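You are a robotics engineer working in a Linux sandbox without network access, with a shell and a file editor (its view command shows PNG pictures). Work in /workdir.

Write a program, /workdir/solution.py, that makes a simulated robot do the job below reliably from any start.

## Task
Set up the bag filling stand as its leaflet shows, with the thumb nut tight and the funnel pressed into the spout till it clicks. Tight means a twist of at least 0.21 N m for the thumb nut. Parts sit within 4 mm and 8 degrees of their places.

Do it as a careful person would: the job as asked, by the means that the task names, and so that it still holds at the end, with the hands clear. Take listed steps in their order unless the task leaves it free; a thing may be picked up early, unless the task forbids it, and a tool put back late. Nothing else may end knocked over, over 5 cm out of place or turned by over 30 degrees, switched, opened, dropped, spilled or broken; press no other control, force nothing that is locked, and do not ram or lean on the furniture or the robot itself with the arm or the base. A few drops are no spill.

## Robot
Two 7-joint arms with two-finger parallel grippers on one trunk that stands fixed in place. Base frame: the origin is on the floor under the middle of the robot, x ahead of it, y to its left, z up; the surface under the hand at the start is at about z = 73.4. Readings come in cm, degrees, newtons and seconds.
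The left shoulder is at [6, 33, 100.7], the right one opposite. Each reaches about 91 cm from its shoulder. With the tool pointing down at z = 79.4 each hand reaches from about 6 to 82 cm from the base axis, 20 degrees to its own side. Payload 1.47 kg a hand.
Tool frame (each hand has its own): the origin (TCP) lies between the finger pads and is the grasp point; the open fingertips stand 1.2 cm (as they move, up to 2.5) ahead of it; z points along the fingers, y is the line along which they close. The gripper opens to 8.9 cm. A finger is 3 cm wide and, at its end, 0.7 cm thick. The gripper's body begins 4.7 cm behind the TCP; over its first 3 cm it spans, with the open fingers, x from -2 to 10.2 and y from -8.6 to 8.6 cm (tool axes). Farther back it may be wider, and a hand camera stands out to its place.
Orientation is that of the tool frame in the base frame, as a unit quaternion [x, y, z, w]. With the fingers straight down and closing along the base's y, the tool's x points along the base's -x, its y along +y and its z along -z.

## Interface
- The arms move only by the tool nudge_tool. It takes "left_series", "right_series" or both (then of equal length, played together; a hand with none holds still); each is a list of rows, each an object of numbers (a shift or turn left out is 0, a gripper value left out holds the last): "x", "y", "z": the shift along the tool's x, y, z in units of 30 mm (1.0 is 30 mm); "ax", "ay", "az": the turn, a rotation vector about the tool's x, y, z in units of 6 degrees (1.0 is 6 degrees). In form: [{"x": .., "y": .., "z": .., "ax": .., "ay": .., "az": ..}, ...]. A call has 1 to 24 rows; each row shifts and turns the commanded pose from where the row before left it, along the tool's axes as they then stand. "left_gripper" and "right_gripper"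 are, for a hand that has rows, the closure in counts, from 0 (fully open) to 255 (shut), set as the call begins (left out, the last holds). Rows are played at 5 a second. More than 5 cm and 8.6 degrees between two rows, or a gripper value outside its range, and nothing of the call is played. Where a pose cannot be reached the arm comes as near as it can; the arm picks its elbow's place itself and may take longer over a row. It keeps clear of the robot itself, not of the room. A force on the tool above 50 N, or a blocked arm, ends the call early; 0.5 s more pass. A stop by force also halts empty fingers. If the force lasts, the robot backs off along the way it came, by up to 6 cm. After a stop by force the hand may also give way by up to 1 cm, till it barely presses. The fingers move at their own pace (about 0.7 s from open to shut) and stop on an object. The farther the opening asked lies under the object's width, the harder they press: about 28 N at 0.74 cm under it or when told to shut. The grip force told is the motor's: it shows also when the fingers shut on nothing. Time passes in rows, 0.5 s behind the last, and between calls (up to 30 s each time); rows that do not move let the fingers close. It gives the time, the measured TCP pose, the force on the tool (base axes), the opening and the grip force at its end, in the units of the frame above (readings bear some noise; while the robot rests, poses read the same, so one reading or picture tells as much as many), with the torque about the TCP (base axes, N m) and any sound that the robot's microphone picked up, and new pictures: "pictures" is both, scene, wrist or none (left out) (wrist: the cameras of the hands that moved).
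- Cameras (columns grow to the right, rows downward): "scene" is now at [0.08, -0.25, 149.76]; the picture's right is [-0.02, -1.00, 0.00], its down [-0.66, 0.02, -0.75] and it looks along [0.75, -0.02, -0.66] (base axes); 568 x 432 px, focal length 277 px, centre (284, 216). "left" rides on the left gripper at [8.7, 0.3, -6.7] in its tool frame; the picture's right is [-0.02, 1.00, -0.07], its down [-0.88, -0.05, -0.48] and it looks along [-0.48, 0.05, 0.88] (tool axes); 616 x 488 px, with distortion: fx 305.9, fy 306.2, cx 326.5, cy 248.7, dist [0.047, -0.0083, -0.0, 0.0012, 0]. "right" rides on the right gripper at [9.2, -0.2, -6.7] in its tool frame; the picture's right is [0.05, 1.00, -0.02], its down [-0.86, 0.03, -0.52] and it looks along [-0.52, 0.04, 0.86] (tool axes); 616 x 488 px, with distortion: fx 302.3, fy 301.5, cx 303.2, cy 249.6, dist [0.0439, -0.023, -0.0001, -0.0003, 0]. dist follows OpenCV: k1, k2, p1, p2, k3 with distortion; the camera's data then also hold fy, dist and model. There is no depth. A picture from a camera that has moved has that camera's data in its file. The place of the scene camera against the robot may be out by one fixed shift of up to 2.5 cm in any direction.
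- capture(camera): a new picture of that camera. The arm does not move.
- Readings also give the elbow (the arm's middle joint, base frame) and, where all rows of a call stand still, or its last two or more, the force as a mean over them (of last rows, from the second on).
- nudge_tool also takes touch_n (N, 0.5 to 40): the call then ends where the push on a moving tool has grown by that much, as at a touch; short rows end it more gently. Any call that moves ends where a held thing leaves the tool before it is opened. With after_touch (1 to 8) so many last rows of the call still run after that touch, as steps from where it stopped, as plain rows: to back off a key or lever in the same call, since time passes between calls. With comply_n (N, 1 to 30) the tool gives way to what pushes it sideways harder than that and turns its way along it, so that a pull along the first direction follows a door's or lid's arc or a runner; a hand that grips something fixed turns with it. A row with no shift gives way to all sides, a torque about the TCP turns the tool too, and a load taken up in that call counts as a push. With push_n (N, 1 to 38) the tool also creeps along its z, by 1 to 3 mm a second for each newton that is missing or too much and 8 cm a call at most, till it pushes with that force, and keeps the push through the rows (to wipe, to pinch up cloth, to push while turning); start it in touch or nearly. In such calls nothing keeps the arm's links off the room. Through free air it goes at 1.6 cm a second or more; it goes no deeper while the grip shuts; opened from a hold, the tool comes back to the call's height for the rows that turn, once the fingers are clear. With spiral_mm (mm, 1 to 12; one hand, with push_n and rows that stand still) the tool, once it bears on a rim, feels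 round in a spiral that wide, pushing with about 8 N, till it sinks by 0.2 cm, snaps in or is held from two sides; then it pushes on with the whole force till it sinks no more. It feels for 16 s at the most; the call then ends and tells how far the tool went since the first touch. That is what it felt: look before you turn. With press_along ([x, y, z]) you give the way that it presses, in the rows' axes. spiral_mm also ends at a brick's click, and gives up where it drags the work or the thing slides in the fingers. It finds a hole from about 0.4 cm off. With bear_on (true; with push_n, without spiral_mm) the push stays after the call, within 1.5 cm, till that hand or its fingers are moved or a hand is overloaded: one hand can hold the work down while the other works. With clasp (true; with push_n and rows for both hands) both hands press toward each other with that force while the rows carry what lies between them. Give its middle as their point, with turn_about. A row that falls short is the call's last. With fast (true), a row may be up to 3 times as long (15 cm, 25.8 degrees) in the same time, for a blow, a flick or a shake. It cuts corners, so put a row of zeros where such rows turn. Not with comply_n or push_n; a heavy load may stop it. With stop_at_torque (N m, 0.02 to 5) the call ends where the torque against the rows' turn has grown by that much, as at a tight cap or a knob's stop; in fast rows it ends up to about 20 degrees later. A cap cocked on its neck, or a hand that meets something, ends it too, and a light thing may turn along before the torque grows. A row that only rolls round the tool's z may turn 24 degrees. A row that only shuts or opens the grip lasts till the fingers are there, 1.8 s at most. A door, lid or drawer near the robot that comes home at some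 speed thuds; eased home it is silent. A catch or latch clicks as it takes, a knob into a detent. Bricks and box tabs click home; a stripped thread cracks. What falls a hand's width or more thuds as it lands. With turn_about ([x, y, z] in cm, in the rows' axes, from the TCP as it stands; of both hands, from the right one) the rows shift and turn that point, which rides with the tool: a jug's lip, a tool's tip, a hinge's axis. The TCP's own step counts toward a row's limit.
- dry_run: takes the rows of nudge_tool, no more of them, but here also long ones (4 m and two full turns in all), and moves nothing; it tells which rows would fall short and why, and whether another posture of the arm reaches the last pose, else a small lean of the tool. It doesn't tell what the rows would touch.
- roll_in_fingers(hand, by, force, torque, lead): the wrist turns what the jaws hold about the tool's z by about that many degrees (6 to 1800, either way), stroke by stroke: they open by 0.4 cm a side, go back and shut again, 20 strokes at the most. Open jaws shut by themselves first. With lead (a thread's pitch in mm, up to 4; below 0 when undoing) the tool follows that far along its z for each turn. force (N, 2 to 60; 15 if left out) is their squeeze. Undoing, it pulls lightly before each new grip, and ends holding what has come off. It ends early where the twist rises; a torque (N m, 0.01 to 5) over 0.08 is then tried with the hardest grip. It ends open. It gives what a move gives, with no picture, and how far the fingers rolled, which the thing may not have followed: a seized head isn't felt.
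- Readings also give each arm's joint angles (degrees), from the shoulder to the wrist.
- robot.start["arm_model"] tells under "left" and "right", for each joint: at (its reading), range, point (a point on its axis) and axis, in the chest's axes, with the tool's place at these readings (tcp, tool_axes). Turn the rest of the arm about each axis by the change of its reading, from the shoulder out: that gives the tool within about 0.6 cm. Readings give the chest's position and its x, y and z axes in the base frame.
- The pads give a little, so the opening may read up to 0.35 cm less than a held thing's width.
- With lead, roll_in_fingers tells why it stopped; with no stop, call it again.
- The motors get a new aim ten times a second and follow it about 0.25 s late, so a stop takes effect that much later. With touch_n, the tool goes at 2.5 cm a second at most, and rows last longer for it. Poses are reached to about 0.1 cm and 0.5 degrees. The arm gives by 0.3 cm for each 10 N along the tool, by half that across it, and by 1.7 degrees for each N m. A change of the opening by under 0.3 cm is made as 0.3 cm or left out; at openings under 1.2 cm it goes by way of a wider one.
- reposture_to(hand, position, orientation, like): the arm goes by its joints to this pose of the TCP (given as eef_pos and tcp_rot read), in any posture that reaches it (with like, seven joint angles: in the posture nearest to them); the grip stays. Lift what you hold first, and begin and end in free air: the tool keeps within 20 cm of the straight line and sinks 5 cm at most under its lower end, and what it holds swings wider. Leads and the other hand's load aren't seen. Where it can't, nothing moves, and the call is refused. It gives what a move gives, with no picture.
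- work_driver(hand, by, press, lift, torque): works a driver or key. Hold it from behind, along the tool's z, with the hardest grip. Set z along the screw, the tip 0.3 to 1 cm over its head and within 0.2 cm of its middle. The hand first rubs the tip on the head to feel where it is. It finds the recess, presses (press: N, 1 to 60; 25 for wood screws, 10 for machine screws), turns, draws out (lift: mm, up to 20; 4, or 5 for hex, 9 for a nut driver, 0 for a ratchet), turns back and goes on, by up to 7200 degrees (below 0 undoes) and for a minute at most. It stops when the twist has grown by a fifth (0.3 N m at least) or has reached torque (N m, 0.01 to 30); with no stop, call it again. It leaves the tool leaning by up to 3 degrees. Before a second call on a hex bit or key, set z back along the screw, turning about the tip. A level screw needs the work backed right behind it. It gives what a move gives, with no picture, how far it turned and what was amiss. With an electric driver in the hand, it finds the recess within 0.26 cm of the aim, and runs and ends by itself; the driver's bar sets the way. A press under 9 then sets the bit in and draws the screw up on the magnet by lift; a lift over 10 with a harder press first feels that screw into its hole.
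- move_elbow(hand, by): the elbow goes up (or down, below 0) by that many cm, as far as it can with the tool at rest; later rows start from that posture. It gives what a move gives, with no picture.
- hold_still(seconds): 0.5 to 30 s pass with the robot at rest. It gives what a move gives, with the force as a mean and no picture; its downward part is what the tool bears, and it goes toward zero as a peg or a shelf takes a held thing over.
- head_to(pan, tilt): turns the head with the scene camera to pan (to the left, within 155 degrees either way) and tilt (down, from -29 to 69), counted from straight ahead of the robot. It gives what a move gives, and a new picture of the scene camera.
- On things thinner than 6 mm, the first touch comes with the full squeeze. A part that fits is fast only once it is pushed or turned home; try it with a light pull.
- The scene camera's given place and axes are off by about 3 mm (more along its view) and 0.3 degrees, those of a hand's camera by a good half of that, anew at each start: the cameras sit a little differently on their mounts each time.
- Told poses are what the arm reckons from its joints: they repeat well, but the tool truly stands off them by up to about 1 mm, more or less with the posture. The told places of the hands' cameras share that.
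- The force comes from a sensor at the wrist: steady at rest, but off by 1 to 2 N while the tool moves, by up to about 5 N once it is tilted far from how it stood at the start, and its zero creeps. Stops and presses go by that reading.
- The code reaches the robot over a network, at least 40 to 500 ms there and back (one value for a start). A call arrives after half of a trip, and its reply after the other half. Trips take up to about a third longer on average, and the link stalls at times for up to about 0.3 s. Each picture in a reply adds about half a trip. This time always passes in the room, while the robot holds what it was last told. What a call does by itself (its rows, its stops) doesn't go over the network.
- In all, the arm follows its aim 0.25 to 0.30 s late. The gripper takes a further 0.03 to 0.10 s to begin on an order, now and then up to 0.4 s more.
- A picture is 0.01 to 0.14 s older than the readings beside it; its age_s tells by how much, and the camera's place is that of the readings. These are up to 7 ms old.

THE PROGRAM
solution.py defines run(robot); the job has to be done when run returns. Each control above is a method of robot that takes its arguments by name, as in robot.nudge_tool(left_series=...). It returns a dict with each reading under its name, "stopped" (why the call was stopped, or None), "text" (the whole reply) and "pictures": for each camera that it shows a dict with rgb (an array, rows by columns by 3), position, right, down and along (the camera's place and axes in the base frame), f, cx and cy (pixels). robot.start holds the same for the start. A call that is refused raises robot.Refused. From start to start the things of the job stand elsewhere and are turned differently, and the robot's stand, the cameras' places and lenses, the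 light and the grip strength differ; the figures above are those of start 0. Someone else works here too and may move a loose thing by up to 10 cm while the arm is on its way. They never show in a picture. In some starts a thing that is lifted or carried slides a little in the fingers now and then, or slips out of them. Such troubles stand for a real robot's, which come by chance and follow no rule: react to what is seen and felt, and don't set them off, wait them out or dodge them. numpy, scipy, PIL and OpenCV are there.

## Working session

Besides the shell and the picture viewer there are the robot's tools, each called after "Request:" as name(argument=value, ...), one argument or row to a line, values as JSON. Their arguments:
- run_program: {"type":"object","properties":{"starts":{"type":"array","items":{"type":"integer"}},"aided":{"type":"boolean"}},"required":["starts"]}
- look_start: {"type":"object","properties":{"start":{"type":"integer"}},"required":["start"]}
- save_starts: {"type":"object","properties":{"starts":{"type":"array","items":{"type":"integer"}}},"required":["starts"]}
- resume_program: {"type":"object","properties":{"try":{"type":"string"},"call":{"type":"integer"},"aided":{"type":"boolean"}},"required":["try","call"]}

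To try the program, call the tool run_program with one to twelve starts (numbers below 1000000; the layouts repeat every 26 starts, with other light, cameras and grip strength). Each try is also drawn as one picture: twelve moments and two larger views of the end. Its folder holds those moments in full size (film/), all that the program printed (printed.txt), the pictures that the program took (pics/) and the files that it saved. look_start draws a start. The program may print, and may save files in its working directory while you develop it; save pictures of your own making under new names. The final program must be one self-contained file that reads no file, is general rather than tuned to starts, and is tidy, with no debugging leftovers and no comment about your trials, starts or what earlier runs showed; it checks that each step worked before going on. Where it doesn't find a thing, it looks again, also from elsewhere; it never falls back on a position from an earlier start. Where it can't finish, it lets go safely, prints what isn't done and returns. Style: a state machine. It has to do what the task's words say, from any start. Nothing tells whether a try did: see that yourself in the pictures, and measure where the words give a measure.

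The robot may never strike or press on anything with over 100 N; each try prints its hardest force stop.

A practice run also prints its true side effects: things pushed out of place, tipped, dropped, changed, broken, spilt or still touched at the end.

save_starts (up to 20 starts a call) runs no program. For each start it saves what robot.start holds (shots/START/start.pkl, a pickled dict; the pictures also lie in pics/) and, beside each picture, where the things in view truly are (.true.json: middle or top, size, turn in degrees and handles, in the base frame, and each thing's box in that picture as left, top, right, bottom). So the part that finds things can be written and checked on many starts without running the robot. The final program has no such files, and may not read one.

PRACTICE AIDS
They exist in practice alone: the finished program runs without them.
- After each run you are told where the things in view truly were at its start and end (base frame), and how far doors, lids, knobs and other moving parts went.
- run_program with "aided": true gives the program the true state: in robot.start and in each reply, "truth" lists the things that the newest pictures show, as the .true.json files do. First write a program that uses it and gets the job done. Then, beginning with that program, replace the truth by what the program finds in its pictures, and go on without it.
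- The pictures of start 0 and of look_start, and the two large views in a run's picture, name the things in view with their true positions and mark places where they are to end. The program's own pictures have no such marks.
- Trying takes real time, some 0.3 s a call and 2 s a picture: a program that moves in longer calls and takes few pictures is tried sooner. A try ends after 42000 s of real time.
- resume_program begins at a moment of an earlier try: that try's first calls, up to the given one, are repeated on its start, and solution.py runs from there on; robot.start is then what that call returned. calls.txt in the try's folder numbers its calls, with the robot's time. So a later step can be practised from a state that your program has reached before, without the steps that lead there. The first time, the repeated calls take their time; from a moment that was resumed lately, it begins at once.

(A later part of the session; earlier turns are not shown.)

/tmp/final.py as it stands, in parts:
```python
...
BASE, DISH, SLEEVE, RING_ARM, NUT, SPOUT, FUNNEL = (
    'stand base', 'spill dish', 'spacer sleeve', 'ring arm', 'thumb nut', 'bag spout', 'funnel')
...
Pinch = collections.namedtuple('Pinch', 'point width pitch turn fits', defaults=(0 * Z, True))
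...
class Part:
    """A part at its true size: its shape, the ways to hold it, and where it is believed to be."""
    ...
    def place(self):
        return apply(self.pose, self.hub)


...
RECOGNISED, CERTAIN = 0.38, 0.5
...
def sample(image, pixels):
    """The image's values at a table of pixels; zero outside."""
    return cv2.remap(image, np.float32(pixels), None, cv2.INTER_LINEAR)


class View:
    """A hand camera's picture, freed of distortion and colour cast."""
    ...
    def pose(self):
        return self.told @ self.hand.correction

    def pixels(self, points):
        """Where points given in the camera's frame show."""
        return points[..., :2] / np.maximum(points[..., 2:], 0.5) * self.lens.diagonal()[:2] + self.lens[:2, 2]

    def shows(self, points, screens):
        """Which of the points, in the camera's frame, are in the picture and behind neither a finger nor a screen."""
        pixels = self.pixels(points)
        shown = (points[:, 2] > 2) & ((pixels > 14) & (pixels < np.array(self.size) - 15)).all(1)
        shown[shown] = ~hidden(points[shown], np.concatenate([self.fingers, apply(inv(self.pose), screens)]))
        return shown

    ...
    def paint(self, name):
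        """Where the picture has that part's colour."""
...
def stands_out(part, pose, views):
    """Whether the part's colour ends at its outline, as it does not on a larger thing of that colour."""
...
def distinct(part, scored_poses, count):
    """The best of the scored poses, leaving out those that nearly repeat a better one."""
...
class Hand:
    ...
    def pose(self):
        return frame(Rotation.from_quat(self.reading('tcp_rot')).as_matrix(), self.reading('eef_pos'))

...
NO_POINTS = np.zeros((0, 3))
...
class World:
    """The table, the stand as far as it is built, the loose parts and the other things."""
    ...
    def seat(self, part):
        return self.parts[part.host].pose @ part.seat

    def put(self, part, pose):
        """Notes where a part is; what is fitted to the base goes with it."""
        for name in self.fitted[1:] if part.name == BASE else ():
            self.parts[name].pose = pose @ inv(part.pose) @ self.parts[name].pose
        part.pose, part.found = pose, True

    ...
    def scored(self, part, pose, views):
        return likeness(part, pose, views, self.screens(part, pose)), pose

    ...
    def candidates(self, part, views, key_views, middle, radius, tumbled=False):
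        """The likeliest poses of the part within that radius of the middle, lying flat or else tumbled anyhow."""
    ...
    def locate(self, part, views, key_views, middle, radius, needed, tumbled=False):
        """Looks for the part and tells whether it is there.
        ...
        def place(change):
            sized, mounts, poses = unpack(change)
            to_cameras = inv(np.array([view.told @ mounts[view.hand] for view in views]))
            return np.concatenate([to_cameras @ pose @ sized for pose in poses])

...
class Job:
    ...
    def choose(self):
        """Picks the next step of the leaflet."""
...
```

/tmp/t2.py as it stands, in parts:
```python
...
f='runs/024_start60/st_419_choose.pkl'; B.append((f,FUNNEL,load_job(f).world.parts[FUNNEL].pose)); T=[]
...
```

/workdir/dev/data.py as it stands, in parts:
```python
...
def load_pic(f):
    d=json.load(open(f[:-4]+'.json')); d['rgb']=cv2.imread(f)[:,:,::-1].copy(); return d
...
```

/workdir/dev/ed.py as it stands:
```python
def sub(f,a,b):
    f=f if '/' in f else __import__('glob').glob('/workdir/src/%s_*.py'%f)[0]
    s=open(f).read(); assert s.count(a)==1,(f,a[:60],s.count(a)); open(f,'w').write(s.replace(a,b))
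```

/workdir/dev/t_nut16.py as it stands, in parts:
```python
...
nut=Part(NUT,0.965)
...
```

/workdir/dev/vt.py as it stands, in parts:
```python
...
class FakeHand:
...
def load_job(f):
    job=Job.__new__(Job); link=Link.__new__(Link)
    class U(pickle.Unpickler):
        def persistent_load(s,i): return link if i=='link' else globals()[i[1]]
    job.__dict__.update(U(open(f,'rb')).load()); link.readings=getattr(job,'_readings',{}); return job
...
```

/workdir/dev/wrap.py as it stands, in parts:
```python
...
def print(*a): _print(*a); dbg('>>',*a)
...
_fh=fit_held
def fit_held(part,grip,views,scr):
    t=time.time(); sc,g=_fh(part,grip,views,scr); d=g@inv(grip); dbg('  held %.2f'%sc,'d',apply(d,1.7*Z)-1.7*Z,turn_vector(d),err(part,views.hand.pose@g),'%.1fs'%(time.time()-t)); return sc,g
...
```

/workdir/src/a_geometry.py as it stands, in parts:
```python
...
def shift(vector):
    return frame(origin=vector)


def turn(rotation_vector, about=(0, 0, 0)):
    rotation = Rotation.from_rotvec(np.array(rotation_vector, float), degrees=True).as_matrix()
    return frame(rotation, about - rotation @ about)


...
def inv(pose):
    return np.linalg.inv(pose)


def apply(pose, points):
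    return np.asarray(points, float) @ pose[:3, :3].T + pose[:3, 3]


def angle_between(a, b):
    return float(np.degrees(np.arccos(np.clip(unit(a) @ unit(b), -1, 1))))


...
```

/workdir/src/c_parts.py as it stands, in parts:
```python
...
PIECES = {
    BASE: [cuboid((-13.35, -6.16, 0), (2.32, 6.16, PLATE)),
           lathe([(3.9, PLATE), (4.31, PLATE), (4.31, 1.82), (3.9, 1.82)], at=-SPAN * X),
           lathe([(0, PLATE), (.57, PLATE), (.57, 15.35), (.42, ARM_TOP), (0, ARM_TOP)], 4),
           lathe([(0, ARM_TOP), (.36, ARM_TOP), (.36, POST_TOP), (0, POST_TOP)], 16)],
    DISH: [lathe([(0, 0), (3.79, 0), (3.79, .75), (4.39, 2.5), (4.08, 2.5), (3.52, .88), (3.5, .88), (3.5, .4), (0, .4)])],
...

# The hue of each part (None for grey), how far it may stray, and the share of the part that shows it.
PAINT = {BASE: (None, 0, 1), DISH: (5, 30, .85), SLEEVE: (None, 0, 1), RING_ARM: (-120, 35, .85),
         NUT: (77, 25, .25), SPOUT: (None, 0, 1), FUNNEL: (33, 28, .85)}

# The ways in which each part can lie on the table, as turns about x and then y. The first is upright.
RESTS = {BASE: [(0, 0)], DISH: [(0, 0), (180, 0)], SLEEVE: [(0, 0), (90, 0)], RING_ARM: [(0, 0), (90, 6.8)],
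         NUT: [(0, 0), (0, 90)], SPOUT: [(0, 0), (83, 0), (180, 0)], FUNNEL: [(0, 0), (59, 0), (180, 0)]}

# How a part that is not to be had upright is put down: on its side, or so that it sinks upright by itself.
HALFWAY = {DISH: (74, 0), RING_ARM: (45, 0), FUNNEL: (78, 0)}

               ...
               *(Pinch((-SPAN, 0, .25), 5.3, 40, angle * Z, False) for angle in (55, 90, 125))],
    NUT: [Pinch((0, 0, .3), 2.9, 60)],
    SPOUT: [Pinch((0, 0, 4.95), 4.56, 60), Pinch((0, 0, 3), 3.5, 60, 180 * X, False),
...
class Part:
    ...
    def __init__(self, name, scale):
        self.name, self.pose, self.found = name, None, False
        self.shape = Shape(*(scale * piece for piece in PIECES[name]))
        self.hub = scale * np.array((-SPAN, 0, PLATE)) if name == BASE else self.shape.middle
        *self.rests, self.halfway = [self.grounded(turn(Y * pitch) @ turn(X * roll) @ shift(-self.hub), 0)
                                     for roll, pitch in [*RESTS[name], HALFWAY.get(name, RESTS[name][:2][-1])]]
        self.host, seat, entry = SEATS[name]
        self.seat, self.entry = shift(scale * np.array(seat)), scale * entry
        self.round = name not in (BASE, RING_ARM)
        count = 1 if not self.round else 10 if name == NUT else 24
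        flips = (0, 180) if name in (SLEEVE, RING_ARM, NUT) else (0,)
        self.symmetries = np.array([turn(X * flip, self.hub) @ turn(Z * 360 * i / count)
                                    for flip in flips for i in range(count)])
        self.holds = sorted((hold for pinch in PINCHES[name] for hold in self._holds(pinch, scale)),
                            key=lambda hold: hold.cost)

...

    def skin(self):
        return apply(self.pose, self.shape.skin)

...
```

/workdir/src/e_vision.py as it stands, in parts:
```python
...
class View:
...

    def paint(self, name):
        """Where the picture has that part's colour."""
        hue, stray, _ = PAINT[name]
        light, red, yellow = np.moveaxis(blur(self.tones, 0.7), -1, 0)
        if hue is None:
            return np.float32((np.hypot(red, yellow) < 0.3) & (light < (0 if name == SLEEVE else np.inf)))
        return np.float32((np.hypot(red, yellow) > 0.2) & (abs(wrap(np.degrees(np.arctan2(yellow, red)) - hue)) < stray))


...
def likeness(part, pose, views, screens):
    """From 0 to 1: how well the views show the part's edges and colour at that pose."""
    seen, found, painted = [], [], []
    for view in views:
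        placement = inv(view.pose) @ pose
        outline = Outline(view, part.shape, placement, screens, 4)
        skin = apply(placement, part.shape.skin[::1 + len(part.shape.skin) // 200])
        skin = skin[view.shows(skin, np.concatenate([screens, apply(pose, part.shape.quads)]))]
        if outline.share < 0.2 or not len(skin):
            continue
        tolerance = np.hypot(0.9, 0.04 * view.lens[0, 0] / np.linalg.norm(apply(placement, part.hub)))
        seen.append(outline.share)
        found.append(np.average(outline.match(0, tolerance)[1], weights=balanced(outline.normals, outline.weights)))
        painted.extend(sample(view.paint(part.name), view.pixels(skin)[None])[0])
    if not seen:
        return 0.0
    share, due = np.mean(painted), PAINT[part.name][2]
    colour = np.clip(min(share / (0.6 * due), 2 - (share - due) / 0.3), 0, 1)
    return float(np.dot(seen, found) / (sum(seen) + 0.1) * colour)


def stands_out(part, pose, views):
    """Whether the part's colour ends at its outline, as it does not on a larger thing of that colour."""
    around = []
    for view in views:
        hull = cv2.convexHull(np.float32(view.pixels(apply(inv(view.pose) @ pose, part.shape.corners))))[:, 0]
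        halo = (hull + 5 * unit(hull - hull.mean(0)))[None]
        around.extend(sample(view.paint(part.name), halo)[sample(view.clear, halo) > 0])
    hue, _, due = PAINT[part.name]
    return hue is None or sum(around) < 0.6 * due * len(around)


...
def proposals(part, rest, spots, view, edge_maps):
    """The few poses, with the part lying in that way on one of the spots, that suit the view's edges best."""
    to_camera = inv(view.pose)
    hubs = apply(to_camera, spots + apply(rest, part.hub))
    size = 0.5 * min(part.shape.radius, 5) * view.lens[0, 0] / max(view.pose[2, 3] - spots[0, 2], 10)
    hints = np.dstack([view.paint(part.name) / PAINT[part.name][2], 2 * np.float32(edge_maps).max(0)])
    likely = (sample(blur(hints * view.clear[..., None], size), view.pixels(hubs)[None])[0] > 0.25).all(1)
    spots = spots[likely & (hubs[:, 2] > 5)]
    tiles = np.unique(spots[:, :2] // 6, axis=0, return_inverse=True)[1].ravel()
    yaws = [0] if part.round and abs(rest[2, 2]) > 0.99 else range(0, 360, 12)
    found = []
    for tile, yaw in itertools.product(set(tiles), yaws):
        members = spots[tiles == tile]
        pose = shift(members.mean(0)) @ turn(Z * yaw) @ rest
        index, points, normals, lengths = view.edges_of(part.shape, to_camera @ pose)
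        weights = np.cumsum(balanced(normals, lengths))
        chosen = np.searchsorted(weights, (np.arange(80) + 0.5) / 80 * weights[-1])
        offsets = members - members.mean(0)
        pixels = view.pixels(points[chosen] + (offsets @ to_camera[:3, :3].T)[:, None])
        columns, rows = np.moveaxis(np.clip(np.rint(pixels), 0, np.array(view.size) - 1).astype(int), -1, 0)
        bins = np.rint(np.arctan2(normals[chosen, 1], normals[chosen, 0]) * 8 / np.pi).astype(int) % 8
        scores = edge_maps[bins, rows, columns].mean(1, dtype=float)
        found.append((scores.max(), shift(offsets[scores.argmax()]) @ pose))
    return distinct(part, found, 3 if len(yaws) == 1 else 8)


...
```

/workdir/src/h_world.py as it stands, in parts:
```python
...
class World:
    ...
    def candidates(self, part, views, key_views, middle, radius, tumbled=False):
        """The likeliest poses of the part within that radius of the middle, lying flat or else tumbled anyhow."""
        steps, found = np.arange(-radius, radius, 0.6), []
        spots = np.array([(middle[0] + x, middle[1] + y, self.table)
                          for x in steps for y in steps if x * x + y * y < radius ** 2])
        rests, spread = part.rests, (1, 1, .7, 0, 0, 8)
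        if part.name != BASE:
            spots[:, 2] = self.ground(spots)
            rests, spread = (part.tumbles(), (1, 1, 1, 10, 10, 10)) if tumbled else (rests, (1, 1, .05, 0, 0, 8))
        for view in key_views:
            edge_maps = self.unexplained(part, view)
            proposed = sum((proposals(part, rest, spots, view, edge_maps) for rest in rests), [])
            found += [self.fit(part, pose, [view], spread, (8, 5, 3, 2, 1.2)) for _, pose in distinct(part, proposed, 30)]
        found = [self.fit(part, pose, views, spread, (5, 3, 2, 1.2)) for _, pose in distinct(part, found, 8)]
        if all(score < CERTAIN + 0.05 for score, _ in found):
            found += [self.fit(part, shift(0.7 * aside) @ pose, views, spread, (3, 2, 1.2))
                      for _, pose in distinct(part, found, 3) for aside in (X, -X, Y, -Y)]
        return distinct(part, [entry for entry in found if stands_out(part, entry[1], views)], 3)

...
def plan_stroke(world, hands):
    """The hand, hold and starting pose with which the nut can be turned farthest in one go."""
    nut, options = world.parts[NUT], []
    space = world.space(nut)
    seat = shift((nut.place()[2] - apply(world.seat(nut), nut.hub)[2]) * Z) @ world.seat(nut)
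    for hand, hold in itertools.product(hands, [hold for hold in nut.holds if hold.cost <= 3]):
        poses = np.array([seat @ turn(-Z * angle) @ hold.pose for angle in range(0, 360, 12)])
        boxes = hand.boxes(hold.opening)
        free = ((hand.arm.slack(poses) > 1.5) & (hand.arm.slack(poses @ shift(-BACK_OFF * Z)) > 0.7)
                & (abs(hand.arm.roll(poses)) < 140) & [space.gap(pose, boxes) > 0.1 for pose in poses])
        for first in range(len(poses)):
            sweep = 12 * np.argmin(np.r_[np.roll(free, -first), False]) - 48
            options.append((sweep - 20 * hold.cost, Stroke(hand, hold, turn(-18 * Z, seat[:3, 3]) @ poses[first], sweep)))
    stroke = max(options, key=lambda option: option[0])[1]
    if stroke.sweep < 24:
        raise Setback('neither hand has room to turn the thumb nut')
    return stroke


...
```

View /tmp/n.png

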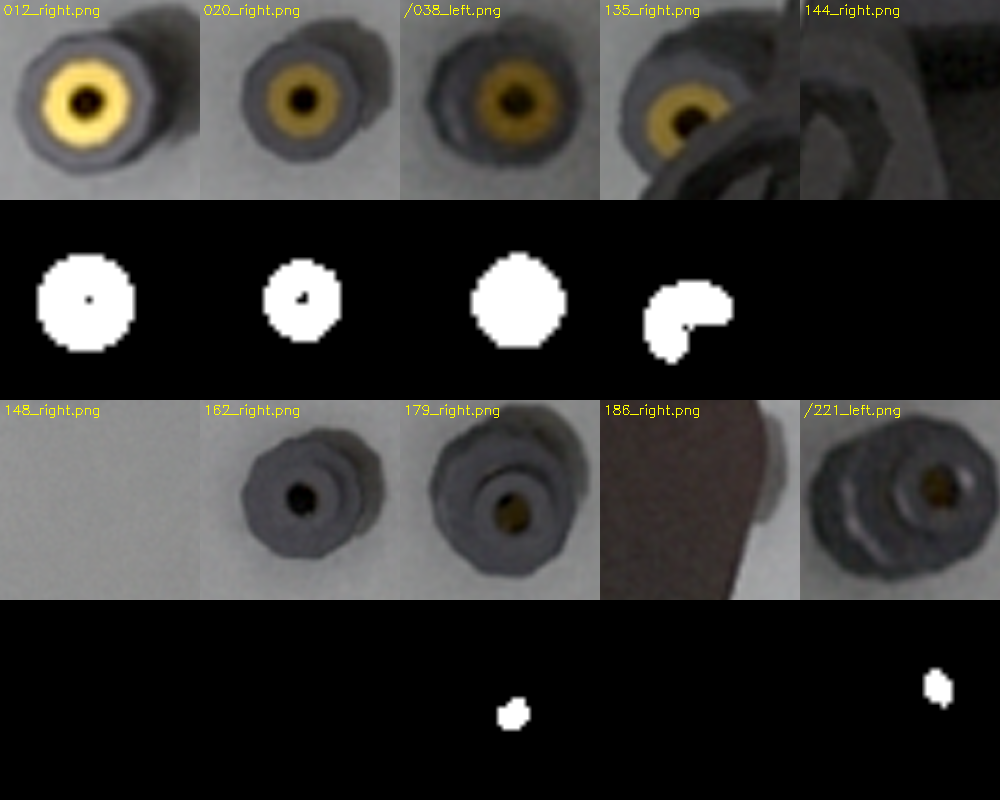

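```bash
cd /workdir && grep -n "PAINT\|\.paint(" src/*.py | cut -c1-170; python3 - <<'EOF'
exec(open('dev/ed.py').read())
sub('c','''# The hue of each part (None for grey), how far it may stray, and the share of the part that shows it.
PAINT = {BASE: (None, 0, 1), DISH: (5, 30, .85), SLEEVE: (None, 0, 1), RING_ARM: (-120, 35, .85),
         NUT: (77, 25, .25), SPOUT: (None, 0, 1), FUNNEL: (33, 28, .85)}
''','''# A hue (None for grey), how far it may stray, the share of the part that shows it, and how light a grey may be.
Paint = collections.namedtuple('Paint', 'hue stray share lightest', defaults=(None, 0, 1, np.inf))
GREY, BLACK = Paint(), Paint(lightest=0)
PAINT = {BASE: GREY, DISH: Paint(5, 30, .85), SLEEVE: BLACK, RING_ARM: Paint(-120, 35, .85),
         NUT: Paint(77, 25, .25), SPOUT: GREY, FUNNEL: Paint(33, 28, .85)}
''')
sub('c','''         NUT: [(0, 0), (0, 90)], SPOUT''','''         NUT: [(0, 0), (0, 90), (180, 0)], SPOUT''')
sub('c','''RING_ARM: (45, 0), FUNNEL: (78, 0)}''','''RING_ARM: (45, 0), NUT: (70, 0), FUNNEL: (78, 0)}''')
sub('c','''    NUT: [Pinch((0, 0, .3), 2.9, 60)],''','''    NUT: [Pinch((0, 0, .3), 2.9, 60), Pinch((0, 0, 1.1), 2.9, 60, 180 * X, False)],''')
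sub('c','''if name in (SLEEVE, RING_ARM, NUT) else''','''if name in (SLEEVE, RING_ARM) else''')
sub('c','''    def skin(self):
''','''    def paint(self, pose):
        """The colour by which the part is known in that pose. The nut has its brass on the upper face only."""
        return BLACK if self.name == NUT and pose[2, 2] < 0.5 else PAINT[self.name]

    def skin(self):
''')
sub('e','''    def paint(self, name):
        """Where the picture has that part's colour."""
        hue, stray, _ = PAINT[name]
''','''    def painted(self, paint):
        """Where the picture has that colour."""
        hue, stray, _, lightest = paint
''')
sub('e','''(light < (0 if name == SLEEVE else np.inf)))''','''(light < lightest))''')
sub('e','''    seen, found, painted = [], [], []
''','''    paint, seen, found, painted = part.paint(pose), [], [], []
''')
sub('e','''painted.extend(sample(view.paint(part.name), view''','''painted.extend(sample(view.painted(paint), view''')
sub('e','''np.mean(painted), PAINT[part.name][2]''','''np.mean(painted), paint.share''')
sub('e','''    around = []
''','''    paint, around = part.paint(pose), []
''')
sub('e','''        around.extend(sample(view.paint(part.name), halo)[sample(view.clear, halo) > 0])
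    hue, _, due = PAINT[part.name]
    return hue is None or sum(around) < 0.6 * due * len(around)
''','''        around.extend(sample(view.painted(paint), halo)[sample(view.clear, halo) > 0])
    return paint.hue is None or sum(around) < 0.6 * paint.share * len(around)
''')
sub('e','''    to_camera = inv(view.pose)
    hubs''','''    paint, to_camera = part.paint(rest), inv(view.pose)
    hubs''')
sub('e','''view.paint(part.name) / PAINT[part.name][2]''','''view.painted(paint) / paint.share''')
EOF
cat > dev/t_nutall.py <<'EOF'
# survey's nut search on the saved pictures of many runs
exec(open('dev/vt.py').read())
World.empty_places=NO_POINTS
for d in sys.argv[1:]:
    st=sorted(glob.glob(d+'/st_*choose.pkl'))
    if not st: continue
    job=load_job(st[0]); w=job.world; H={}
    for h in job.hands: H[h.side]=FakeHand(h.side,h.mount); H[h.side].correction=h.correction
    fs=[x for x in sorted(glob.glob(d+'/pics/*t.png')) if '/000_' not in x][:14]
    V=[View(H[f[:-4].split('_')[-1]],load_pic(f)) for f in fs]; keys=V[4::3]
    true=w.parts[NUT].pose; nut=w.parts[NUT]=Part(NUT,w.scale); t=time.time()
    if true is None: print(d,'no nut'); continue
    c=w.candidates(nut,V,keys,w.parts[BASE].place(),42)
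    dark=[]
    for v in V[2:]:
        sk=apply(inv(v.pose)@true,nut.shape.skin[np.linalg.norm(nut.shape.skin[:,:2],axis=1)>1.0]); sk=sk[v.shows(sk,apply(true,nut.shape.quads))]
        if len(sk)>10: dark.append(sample(v.painted(BLACK),v.pixels(sk)[None]).mean())
    print(d[5:],'up %.0f'%true[2,2],'dark %.2f/%.2f'%(np.mean(dark),min(dark)),' | '.join('%.2f d%.1f z%.0f'%(s,np.linalg.norm(apply(p-true,nut.hub)),p[2,2]) for s,p in c),'%.0fs'%(time.time()-t),flush=True)
EOF
(python3 dev/t_nutall.py runs/029_start* > /tmp/a.txt 2>&1 & python3 dev/t_nutall.py runs/027_start* > /tmp/b.txt 2>&1; wait); cat /tmp/a.txt /tmp/b.txt | cut -c1-150
```

```text
src/c_parts.py:35:PAINT = {BASE: (None, 0, 1), DISH: (5, 30, .85), SLEEVE: (None, 0, 1), RING_ARM: (-120, 35, .85),
src/e_vision.py:100:        hue, stray, _ = PAINT[name]
src/e_vision.py:185:        painted.extend(sample(view.paint(part.name), view.pixels(skin)[None])[0])
src/e_vision.py:188:    share, due = np.mean(painted), PAINT[part.name][2]
src/e_vision.py:199:        around.extend(sample(view.paint(part.name), halo)[sample(view.clear, halo) > 0])
src/e_vision.py:200:    hue, _, due = PAINT[part.name]
src/e_vision.py:226:    hints = np.dstack([view.paint(part.name) / PAINT[part.name][2], 2 * np.float32(edge_maps).max(0)])
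029_start104 up 1 dark 0.98/0.87 0.71 d0.0 z1 | 0.62 d0.1 z-1 | 0.38 d0.8 z0 13s
029_start105 up 1 dark 0.94/0.76 0.77 d0.0 z1 | 0.70 d0.1 z-1 | 0.37 d0.8 z0 15s
029_start106 up 1 dark 0.98/0.92 0.70 d0.0 z1 | 0.64 d0.0 z-1 | 0.38 d0.8 z0 15s
029_start108 up 1 dark 0.97/0.85 0.80 d0.0 z1 | 0.72 d0.1 z-1 | 0.37 d0.8 z0 12s
029_start109 up 1 dark 1.00/0.98 0.74 d0.0 z1 | 0.69 d0.0 z-1 | 0.38 d0.8 z0 13s
029_start111 up 1 dark 0.98/0.96 0.73 d0.1 z1 | 0.65 d0.1 z-1 | 0.44 d0.8 z0 13s
029_start112 up 1 dark 0.90/0.62 0.70 d0.0 z1 | 0.66 d0.0 z-1 | 0.36 d0.9 z0 13s
029_start114 up 1 dark 0.95/0.64 0.81 d0.0 z1 | 0.72 d0.1 z-1 | 0.41 d0.8 z0 11s
029_start115 up 1 dark 0.97/0.87 0.78 d0.0 z1 | 0.71 d0.1 z-1 | 0.37 d0.8 z0 18s
029_start116 up 1 dark 0.86/0.41 0.77 d0.0 z1 | 0.67 d0.1 z-1 | 0.41 d31.3 z0 14s
027_start63 up 1 dark 0.99/0.95 0.78 d0.0 z1 | 0.71 d0.1 z-1 | 0.38 d0.8 z0 15s
027_start64 up 1 dark 0.89/0.53 0.77 d0.0 z1 | 0.66 d0.1 z-1 | 0.37 d0.8 z0 14s
027_start78 up 1 dark 1.00/0.96 0.74 d0.0 z1 | 0.66 d0.0 z-1 | 0.43 d0.8 z0 14s
027_start79 up 1 dark 0.95/0.86 0.80 d0.0 z1 | 0.73 d0.1 z-1 | 0.35 d1.1 z0 16s
027_start80 up 1 dark 0.99/0.99 0.75 d0.0 z1 | 0.67 d0.0 z-1 | 0.11 d35.1 z0 12s
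027_start81 up 1 dark 0.99/0.95 0.74 d0.0 z1 | 0.68 d0.1 z-1 | 0.42 d0.8 z0 17s
027_start83 up 1 dark 0.96/0.89 0.68 d0.0 z1 | 0.63 d0.0 z-1 | 0.35 d0.8 z0 13s
027_start84 up 1 dark 0.97/0.84 0.72 d0.0 z1 | 0.64 d0.0 z-1 | 0.44 d0.8 z0 16s
027_start85 up 1 dark 0.98/0.95 0.77 d0.0 z1 | 0.69 d0.0 z-1 | 0.39 d0.8 z0 13s
027_start86 up 1 dark 0.87/0.63 0.82 d0.0 z1 | 0.70 d0.1 z-1 | 0.38 d33.9 z0 12s
```

```bash
cd /workdir && python3 - <<'EOF'
exec(open('dev/ed.py').read())
if 'def paints' not in open('src/c_parts.py').read():
    sub('c','''    def paint(self, pose):
        """The colour by which the part is known in that pose. The nut has its brass on the upper face only."""
        return BLACK if self.name == NUT and pose[2, 2] < 0.5 else PAINT[self.name]
''','''    def paints(self, pose):
        """The colours by which the part is known in that pose, the main one first. The nut has brass on top only."""
        if self.name != NUT or pose[2, 2] > 0.5:
            return [PAINT[self.name]]
        return [BLACK] if pose[2, 2] > -0.5 else [BLACK, PAINT[NUT]._replace(share=0)]
''')
    sub('e','''    paint, seen, found, painted = part.paint(pose), [], [], []''','''    paints, seen, found, painted = part.paints(pose), [], [], []''')
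    sub('e','''        painted.extend(sample(view.painted(paint), view.pixels(skin)[None])[0])''','''        painted.append([sample(view.painted(paint), view.pixels(skin)[None])[0] for paint in paints])''')
    sub('e','''    share, due = np.mean(painted), paint.share
    colour = np.clip(min(share / (0.6 * due), 2 - (share - due) / 0.3), 0, 1)
''','''    colour = min(np.interp(share, (0, 0.6 * paint.share, 2 * paint.share + 0.05, 3 * paint.share + 0.1), (0, 1, 1, 0))
                 for paint, share in zip(paints, np.hstack(painted).mean(1)))
''')
    sub('e','''paint, around = part.paint(pose), []''','''paint, around = part.paints(pose)[0], []''')
    sub('e','''paint, to_camera = part.paint(rest), inv''','''paint, to_camera = part.paints(rest)[0], inv''')
EOF
python3 -c "
import numpy as np; print([np.interp(s,(0,0,.05,.1),(0,1,1,0)) for s in (0,np.float32(0),.02,.07,.2)])"
cat > dev/t_nut16b.py <<'EOF'
__name__='x'; exec(open('dev/t_nut16.py').read())
w=World(); w.table=72.62; w.scale=.975; w.parts={n:Part(n,w.scale) for n in PIECES}; nut=w.parts[NUT]
b=w.parts[BASE]; w.put(b,shift((76.2,-15.1,w.table))@turn(Z*30))
for n in(DISH,SLEEVE,RING_ARM): w.put(w.parts[n],w.seat(w.parts[n])); w.fitted.append(n)
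w.put(w.parts[SPOUT],shift((47.7,-26.5,w.table))); w.put(w.parts[FUNNEL],shift((56.1,-32,w.table)))
for tri in [(158,160,162),(165,167,169),(177,179,182),(184,186,188),(190,193,196),(219,221,223),(241,244,247),(249,251,253)]:
    vs=[V(n)[0] for n in tri]; spot=vs[-1].pose[:3,3]; t=time.time(); nut.found=False
    r=w.locate(nut,vs,vs[-2:],spot,32,RECOGNISED)
    print(tri,spot,r,*(['%.2f'%w.scored(nut,nut.pose,vs)[0],nut.place(),'up %.1f'%nut.pose[2,2],[round(w.scored(nut,nut.pose,[v])[0],2) for v in vs]] if r else []),'%.0fs'%(time.time()-t),flush=True)
    for v in vs:
        pose=shift((51,-15.1,w.table))@nut.rests[2]; sk=apply(inv(v.pose)@pose,nut.shape.skin); sk=sk[v.shows(sk,apply(pose,nut.shape.quads))]
        if len(sk): print('   brass %.3f dark %.2f n%d'%(sample(v.painted(PAINT[NUT]),v.pixels(sk)[None]).mean(),sample(v.painted(BLACK),v.pixels(sk)[None]).mean(),len(sk)),end='')
    print()
EOF
(python3 dev/t_nutall.py runs/029_start* > /tmp/a.txt 2>&1 & python3 dev/t_nut16b.py > /tmp/b.txt 2>&1; wait); cat /tmp/a.txt /tmp/b.txt | cut -c1-150
```

```text
[np.float64(1.0), np.float64(1.0), np.float64(1.0), np.float64(0.5999999999999999), np.float64(0.0)]
029_start104 up 1 dark 0.98/0.87 0.71 d0.0 z1 | 0.38 d0.8 z0 | 0.35 d0.8 z0 13s
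029_start105 up 1 dark 0.94/0.76 0.77 d0.0 z1 | 0.37 d0.8 z0 | 0.35 d0.8 z0 18s
029_start106 up 1 dark 0.98/0.92 0.70 d0.0 z1 | 0.38 d0.8 z0 | 0.27 d1.0 z0 13s
029_start108 up 1 dark 0.97/0.85 0.80 d0.0 z1 | 0.37 d0.8 z0 | 0.35 d0.8 z0 8s
029_start109 up 1 dark 1.00/0.98 0.74 d0.0 z1 | 0.38 d0.8 z0 | 0.32 d40.4 z0 9s
029_start111 up 1 dark 0.98/0.96 0.73 d0.1 z1 | 0.44 d0.8 z0 | 0.39 d0.8 z0 9s
029_start112 up 1 dark 0.90/0.62 0.70 d0.0 z1 | 0.36 d0.9 z0 | 0.35 d0.8 z0 9s
029_start114 up 1 dark 0.95/0.64 0.81 d0.0 z1 | 0.41 d0.8 z0 | 0.38 d0.9 z0 7s
029_start115 up 1 dark 0.97/0.87 0.78 d0.0 z1 | 0.37 d0.8 z0 | 0.35 d0.8 z0 10s
029_start116 up 1 dark 0.86/0.41 0.77 d0.0 z1 | 0.41 d31.3 z0 | 0.35 d0.8 z0 9s
(158, 160, 162) [ 50.24 -13.08 104.35] True 0.60 [ 50.99 -15.07  73.3 ] up -1.0 [0.6, 0.53, 0.57] 4s
   brass 0.001 dark 1.00 n50   brass 0.044 dark 0.96 n48   brass 0.000 dark 0.97 n46
(165, 167, 169) [ 63.55 -19.07 104.5 ] True 0.60 [ 51.   -15.06  73.3 ] up -1.0 [0.48, 0.59, 0.58] 5s
   brass 0.001 dark 1.00 n29   brass 0.040 dark 0.96 n50   brass 0.043 dark 0.96 n46
(177, 179, 182) [ 62.91 -12.02 104.41] True 0.64 [ 50.99 -15.09  73.3 ] up -1.0 [0.61, 0.6, 0.6] 4s
   brass 0.020 dark 0.98 n50   brass 0.038 dark 0.99 n50   brass 0.041 dark 0.96 n49
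(184, 186, 188) [ 62.98 -34.06 104.53] True 0.50 [ 54.95 -49.14  74.04] up 0.0 [0.0, 0.5, 0.0] 6s
   brass 0.000 dark 1.00 n4
(190, 193, 196) [ 42.   -12.04 104.46] True 0.60 [ 51.06 -15.03  73.3 ] up -1.0 [0.55, 0.55, 0.6] 7s
   brass 0.011 dark 1.00 n50   brass 0.043 dark 0.96 n51   brass 0.043 dark 0.96 n46
(219, 221, 223) [ 69.    34.08 104.43] False 5s
   brass 0.020 dark 1.00 n51   brass 0.000 dark 1.00 n53
(241, 244, 247) [ 50.22 -12.99 113.41] True 0.56 [ 51.02 -15.07  73.3 ] up -1.0 [0.56, 0.46, 0.57] 5s
   brass 0.000 dark 1.00 n50   brass 0.033 dark 0.98 n48   brass 0.000 dark 0.99 n46
(249, 251, 253) [ 63.5  -19.02 113.38] True 0.60 [ 51.02 -15.07  73.3 ] up -1.0 [0.58, 0.53, 0.58] 6s
   brass 0.040 dark 0.96 n50   brass 0.047 dark 0.97 n51   brass 0.043 dark 0.96 n46
```

```bash
cd /workdir && python3 - <<'EOF'
exec(open('dev/ed.py').read())
sub('e','2 * paint.share + 0.05, 3 * paint.share + 0.1)','2 * paint.share + 0.08, 3 * paint.share + 0.15)')
EOF
grep -h "thumb nut.*tilt" runs/0[12]*/dbg.txt | grep -o "tilt [0-9.]*/[0-9]*" | awk -F/ '{print int($2/20)*20}' | sort -n | uniq -c; grep -H "thumb nut.*tilt [0-9.]*/\(8[0-9]\|9[0-9]\|1[0-9][0-9]\)" runs/0[12]*/dbg.txt | cut -c1-160 | head -12
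cat > dev/t_nutfalse.py <<'EOF'
exec(open('dev/vt.py').read())
World.empty_places=NO_POINTS
for d in sys.argv[1:]:
    st=sorted(glob.glob(d+'/st_*choose.pkl')); job=load_job(st[0]); w=job.world; H={}
    for h in job.hands: H[h.side]=FakeHand(h.side,h.mount); H[h.side].correction=h.correction
    fs=[x for x in sorted(glob.glob(d+'/pics/*t.png')) if '/000_' not in x][:14]
    V=[View(H[f[:-4].split('_')[-1]],load_pic(f)) for f in fs]
    true=w.parts[NUT].pose; nut=w.parts[NUT]=Part(NUT,w.scale); out=[]
    for v in V:
        c=v.pixels(apply(inv(v.pose)@true,nut.hub)); cv2.circle(v.clear,tuple(map(int,c)),30,0,-1)
    for k in range(2,14,3):
        vs=V[k:k+3]; nut.found=False
        if w.locate(nut,vs,vs[-2:],vs[-1].pose[:3,3],41,0.3):
            pen=(cKDTree(np.r_[load_job(st[0]).world.clutter]).query(nut.skin())[0]<.8).mean()>.3
            out.append('%.2f%s z%.0f %s'%(w.scored(nut,nut.pose,vs)[0],'-.1'*int(pen),nut.pose[2,2],nut.place()[:2].round(0)))
            w.clutter=load_job(st[0]).world.clutter
    print(d[5:],true[:2,3].round(0),' | '.join(out),flush=True)
EOF
(python3 dev/t_nutfalse.py runs/029_start* > /tmp/a.txt 2>&1 & python3 dev/t_nutfalse.py runs/027_start* > /tmp/b.txt 2>&1; wait); cat /tmp/a.txt /tmp/b.txt | cut -c1-170
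```

```text
   1434 0
029_start104 [ 50. -13.] 0.45-.1 z0 [ 62. -37.] | 0.39 z0 [54.  2.] | 0.44-.1 z0 [80.  1.] | 0.34 z0 [56.  9.]
029_start105 [50.  1.] 0.46 z0 [ 63. -61.] | 0.46 z0 [ 53. -11.] | 0.31 z0 [ 62. -23.]
029_start106 [ 42. -13.] 0.36 z0 [ 61. -47.] | 0.32 z0 [49. 21.] | 0.50-.1 z-0 [ 48. -26.]
029_start108 [55. -9.] 0.49-.1 z0 [ 50. -35.] | 0.40-.1 z1 [ 57. -25.] | 0.50 z0 [69. 31.]
029_start109 [65. 29.] 0.46-.1 z0 [ 62. -12.] | 0.48 z0 [53. 28.] | 0.48-.1 z0 [ 67. -29.]
029_start111 [ 45. -11.] 0.44-.1 z0 [ 60. -37.]
029_start112 [42. 18.] 0.45-.1 z0 [ 60. -30.] | 0.53-.1 z0 [ 60. -30.] | 0.51-.1 z-0 [ 56. -13.]
029_start114 [38. -3.] 0.38 z-1 [39.  3.] | 0.32 z-1 [40.  4.] | 0.45 z0 [40.  4.]
029_start115 [57. -1.] 0.42-.1 z0 [ 75. -60.] | 0.37 z0 [ 78. -20.] | 0.35 z0 [27. 19.] | 0.45 z0 [27.  9.]
029_start116 [49. -7.] 0.48 z0 [ 47. -58.] | 0.49-.1 z0 [ 50. -40.] | 0.36 z0 [59. 10.]
027_start63 [57. -1.] 0.36 z0 [ 46. -63.] | 0.32 z0 [ 78. -19.] | 0.43 z0 [71. -4.] | 0.37 z0 [ 78. -19.]
027_start64 [49. -7.] 0.47-.1 z0 [ 49. -38.] | 0.42-.1 z0 [ 51. -38.] | 0.46 z0 [28. 17.] | 0.31 z0 [59.  5.]
027_start78 [ 50. -13.] 0.46-.1 z0 [ 62. -37.]
027_start79 [50.  1.] 0.36 z0 [ 63. -62.] | 0.49 z0 [53. -9.] | 0.54 z0 [66. -2.]
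027_start80 [ 42. -13.] 0.53-.1 z-0 [ 49. -26.] | 0.40-.1 z0 [80.  5.]
027_start81 [ 50. -10.] 0.37 z1 [ 71. -65.] | 0.45-.1 z0 [ 80. -35.]
027_start83 [65. 29.] 0.46-.1 z0 [ 51. -29.] | 0.46-.1 z0 [ 62. -13.] | 0.57 z0 [53. 28.]
027_start84 [ 75. -34.] 0.38 z0 [ 49. -52.] | 0.38 z0 [ 60. -39.] | 0.46 z0 [27. 21.] | 0.45 z0 [63. 11.]
027_start85 [ 45. -11.] 0.45-.1 z0 [ 60. -37.] | 0.38 z-1 [52. -4.]
027_start86 [42. 18.] 0.45 z0 [ 29. -46.] | 0.32 z0 [74. -1.] | 0.58-.1 z-0 [ 56. -13.]
```

```bash
cd /workdir && python3 - <<'EOF'
exec(open('dev/ed.py').read())
sub('e','''paint, around = part.paints(pose)[0], []''','''paint, around = PAINT[part.name], []''')
sub('e','''def fit_held(part''','''def could_be_anything(part, pose, views):
    """Whether this is the nut on its edge with no view of its brass, which any small dark thing resembles."""
    face = apply(pose, part.shape.high[2] * Z + 0.6 * np.array([X, Y, -X, -Y]))
    brass = (sample(view.painted(PAINT[NUT]), view.pixels(apply(inv(view.pose), face))[None]).mean()
             for view in views if angle_between(view.pose[:3, 3] - face[0], pose[:3, 2]) < 75)
    return part.name == NUT and abs(pose[2, 2]) <= 0.5 and max(brass, default=0) < 0.7


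def fit_held(part''')
sub('h','''        return distinct(part, [entry for entry in found if stands_out(part, entry[1], views)], 3)''',
'''        return distinct(part, [(score, pose) for score, pose in found
                               if stands_out(part, pose, views) and not could_be_anything(part, pose, views)], 3)''')
sub('h','''[hold for hold in nut.holds if hold.cost <= 3]''','''[hold for hold in nut.holds if hold.fits and hold.cost <= 3]''')
EOF
(python3 dev/t_nutfalse.py runs/029_start* > /tmp/a.txt 2>&1 & python3 dev/t_nutfalse.py runs/027_start* > /tmp/b.txt 2>&1; wait); cat /tmp/a.txt /tmp/b.txt | cut -c1-170; cat dev/fake.py | cut -c1-220; cat dev/fk.sh
```

```text
029_start104 [ 50. -13.] 
029_start105 [50.  1.] 
029_start106 [ 42. -13.] 
029_start108 [55. -9.] 0.31 z1 [ 77. -57.] | 0.40-.1 z1 [ 57. -25.]
029_start109 [65. 29.] 
029_start111 [ 45. -11.] 
029_start112 [42. 18.] 
029_start114 [38. -3.] 0.38 z-1 [39.  3.] | 0.32 z-1 [40.  4.] | 0.35 z-1 [40.  4.]
029_start115 [57. -1.] 
029_start116 [49. -7.] 0.35 z-1 [59.  1.]
027_start63 [57. -1.] 0.35 z1 [ 67. -59.]
027_start64 [49. -7.] 
027_start78 [ 50. -13.] 
027_start79 [50.  1.] 
027_start80 [ 42. -13.] 
027_start81 [ 50. -10.] 0.37 z1 [ 71. -65.]
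027_start83 [65. 29.] 
027_start84 [ 75. -34.] 0.36 z1 [ 65. -70.] | 0.36 z1 [ 49. -48.]
027_start85 [ 45. -11.] 0.38 z-1 [52. -4.]
027_start86 [42. 18.] 
"""Kinematic stand-in for the robot: checks planning on random layouts. usage: fake.py mode first count"""
exec(open('/workdir/dev/vt.py').read())
ST=pickle.load(open('/workdir/shots/2/start.pkl','rb'))
LOG=[]; _print=print
def print(*a): LOG.append(' '.join(map(str,a)))
class Robot:
    class Refused(Exception): pass
    def __init__(s,rng):
        s.start=pickle.load(open('/workdir/shots/%d/start.pkl'%rng.integers(13),'rb')); s.r=dict(s.start); s.t=0; s.turned=0; s.low=99
    def state(s):
        f=sys._getframe()
        while f.f_back.f_code.co_name not in('run','finish'): f=f.f_back
        return f.f_code.co_name
    def put(s,h,pose,q):
        s.r=dict(s.r); s.r.update({h.side+'_eef_pos':pose[:3,3],h.side+'_tcp_rot':Rotation.from_matrix(pose[:3,:3]).as_quat(),h.side+'_joint angles':q,'stopped':None,'heard':''})
    def reposture_to(s,hand,position,orientation,like):
        h=s.job.hands[hand=='right']; s.put(h,h.pose,np.array(like)); s.t+=3; LOG.append('R'); return s.r
    def nudge_tool(s,**a):
        h=s.job.hands['right_series' in a]; rows=a[h.side+'_series']; pose=h.pose; q=h.reading('joint angles'); st=s.state(); k=3 if a.get('fast') else 1; bad=0
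        for r in rows:
            v=np.array([r[x] for x in('x','y','z')])*3; w=np.array([r[x] for x in('ax','ay','az')])*6
            assert np.linalg.norm(v)<=5*k and np.linalg.norm(w)<=8.6*k,(st,v,w)
            pose=pose@shift(v)@turn(w); q=h.arm.follow(q,[pose])[-1]; s.t+=.2
            if not bad and ((q<h.arm.limits[:,0]).any() or (q>h.arm.limits[:,1]).any() or apart(h.arm.forward(q)[0],pose)>1.2): bad=1; LOG.append('!LIMIT %s %s %s from %s slack %.1f err %.1f row %d/%d'%(st,h.side,np.int3
        if bad: q=h.arm.posture(h.within_reach(pose,3))
        s.t+=.8; s.put(h,pose,q); g=a.get(h.side+'_gripper')
        if g is not None:
            s.r[h.side+'_width']=FULL_OPENING*(1-g/255) if g<255 else (s.job.stroke if st=='grip_nut' else s.job.plan).hold.width; s.r[h.side+'_grip_force']=28*(g==255)
            if g<255 and st=='set_down':
                p=s.job.part; pose=p.pose
                if p.name in HALFWAY: pose=turn(swing(pose[:3,2]*np.sign(pose[2,2]),Z),p.place())@pose
                TRUE[p.name]=p.grounded(p.nearest_rest(pose)[1],TABLE)
        s.r[h.side+'_wrist_torque']=[0,0,.4*(st=='tighten_nut')]
        if st=='turn_nut':
            s.turned+=-sum(r['az'] for r in rows)*-6/max(.5,-pose[2,2]); s.r['stopped']='x' if s.turned>2600 else None
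        if st=='press_funnel' and len(rows)==1: s.r['heard']='snap'
        return s.r
class V_:
    def __init__(s,h): s.hand=h
Hand.look=lambda s:V_(s)
def stereo_points(*a): return NO_POINTS
def fit_held(p,g,v,s): return 1,g
def _lb(s,*a): s.table=TABLE; s.put(s.parts[BASE],TRUE[BASE]); return True
def _lo(s,p,*a): s.put(p,TRUE[p.name]); return True
def _se(s,p,*a): p.pose=s.seat(p); return True
def _tn(s,*a): n=s.parts[NUT]; n.pose=shift(Z*(s.seat(n)[2,3]-RB.turned/360*.125-n.pose[2,3]))@n.pose; return True
def _mc(s,*a): s.clutter=CL
World.locate_base=_lb; World.locate=World.track=_lo; World.seated=_se; World.track_nut=_tn; World.map_clutter=_mc
World.calibrate=World.track_stand=lambda *a:True; World.notice_moves=lambda *a:False; World.in_sight=lambda *a:1
_pt=plan_transfer
def plan_transfer(*a):
    t=time.time(); p=_pt(*a); LOG.append('%s%d:%s%.1f%s%s'%(a[2].name.split()[-1][:3],a[2].nearest_rest(a[2].pose)[0],p.hand.side[0],p.cost,'S' if p.target is not None else '','(%.0fs)'%(time.time()-t) if time.time()-t>5
_ps=plan_stroke
def plan_stroke(*a): p=_ps(*a); LOG.append('sw%d/%.0f'%(p.sweep,p.hold.cost)); return p
def box(c,size,yaw=0): return apply(shift(c)@turn(Z*yaw),Shape(cuboid(-np.array(size)*[.5,.5,0],np.array(size)*[.5,.5,1])).skin[::3])
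def layout(rng,mode):
    global TABLE,TRUE,CL
    TABLE=rng.uniform(72.3,74.4); P={n:Part(n,1) for n in PIECES}; bx,by=rng.uniform(58,71),rng.uniform(-26,22)
    TRUE={BASE:shift((bx,by,TABLE))@turn(Z*rng.uniform(-45,45))@shift(5.5*X)}
    CL=[np.array([(83+.38*h,y,TABLE+h) for h in range(25) for y in np.r_[by-18:by+14,by-75:by-32]]),box((61,by-53,TABLE),(12,38,10)),box((61,by-74,TABLE),(6,10,38)),box((49,by-35,TABLE),(3,20,2)),box((rng.uniform(63,73),
    occ=np.concatenate(CL+[apply(TRUE[BASE],P[BASE].shape.skin)]); CL=np.concatenate(CL); odd=LEAFLET_ORDER[int(mode[1])] if mode[0]=='o' else None
    for n in rng.permutation(LEAFLET_ORDER):
        p=P[n]
        while True:
            r=rng.integers(1,len(p.rests)) if n==odd else int(n==FUNNEL and rng.random()<.3)
            x,y=rng.uniform(max(37,bx-28),min(81,bx+14)),by+rng.uniform(-28,30); pose=shift((x,y,TABLE))@turn(Z*rng.uniform(0,360))@p.rests[r]; sk=apply(pose,p.shape.skin)
            if np.hypot(x-bx,y-by)<31 and cKDTree(occ[:,:2]).query(sk[::5,:2])[0].min()>1.0: break
        TRUE[n]=pose; occ=np.r_[occ,sk]
def trial(seed,mode):
    global RB,job
    rng=np.random.default_rng(seed); layout(rng,mode); LOG.clear(); RB=Robot(rng); job=RB.job=Job(RB); t=time.time(); first={n:apply(p,job.world.parts[n].hub)[:2] for n,p in TRUE.items()}
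    if mode[0]=='o':
        k=int(mode[1]); w=job.world; _lb(w); _mc(w); job.surveyed=True; job.nut_tight=True; job.funnel_clicked=True; job.hand=job.hands[1]; job.check_stand=lambda:None
        for n in LEAFLET_ORDER: w.put(w.parts[n],TRUE[n])
        for n in LEAFLET_ORDER[:k]: w.put(w.parts[n],w.seat(w.parts[n])); w.fitted.append(n)
        ch=job.choose; job.choose=lambda: None if LEAFLET_ORDER[k] in w.fitted else ch()
        def first_(): job.travel(job.hands[0],job.hands[0].parking); return job.choose
        job.run(first_)
    else: job.run(job.survey)
    ok=LEAFLET_ORDER[int(mode[1])] in job.world.fitted if mode[0]=='o' else 'set up' in LOG[-1]
    L=[l for l in LOG if not l.startswith(('The ','Not done'))]; txt=' '.join(k+('*%d'%n if n>1 else '') for k,n in ((k,len(list(g))) for k,g in itertools.groupby(L)))
    _print(seed,'ok  ' if ok else 'FAIL','%.0f/%.0fs'%(RB.t,time.time()-t),np.int32(first[BASE]),txt[:260],*([np.int32(first[job.part.name])] if not ok or mode[0]=='o' else []),flush=True)
MOST_STEPS=300; MOST_SETBACKS=2
if __name__=='__main__' and len(sys.argv)>3:
    if sys.argv[1][0]=='o': MOST_STEPS=32
    for seed in range(int(sys.argv[2]),int(sys.argv[2])+int(sys.argv[3])): trial(seed,sys.argv[1])
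export OMP_NUM_THREADS=1 OPENBLAS_NUM_THREADS=1; cd /workdir; (timeout 550 python3 dev/fake.py $1 $2 $3 > /tmp/a.txt 2>&1 &  timeout 550 python3 dev/fake.py $1 $(($2+$3)) $3 > /tmp/b.txt 2>&1; wait); cat /tmp/a.txt /tmp/b.txt > /tmp/c.txt; echo "$1 ok $(grep -c ' ok ' /tmp/c.txt) of $(wc -l < /tmp/c.txt)"; grep "${4:-FAIL\|LIMIT\|Setb\|Error}" /tmp/c.txt | sed 's/ R\(\*[0-9]*\)\?//g; s/Setback: //g' | cut -c1-200
```

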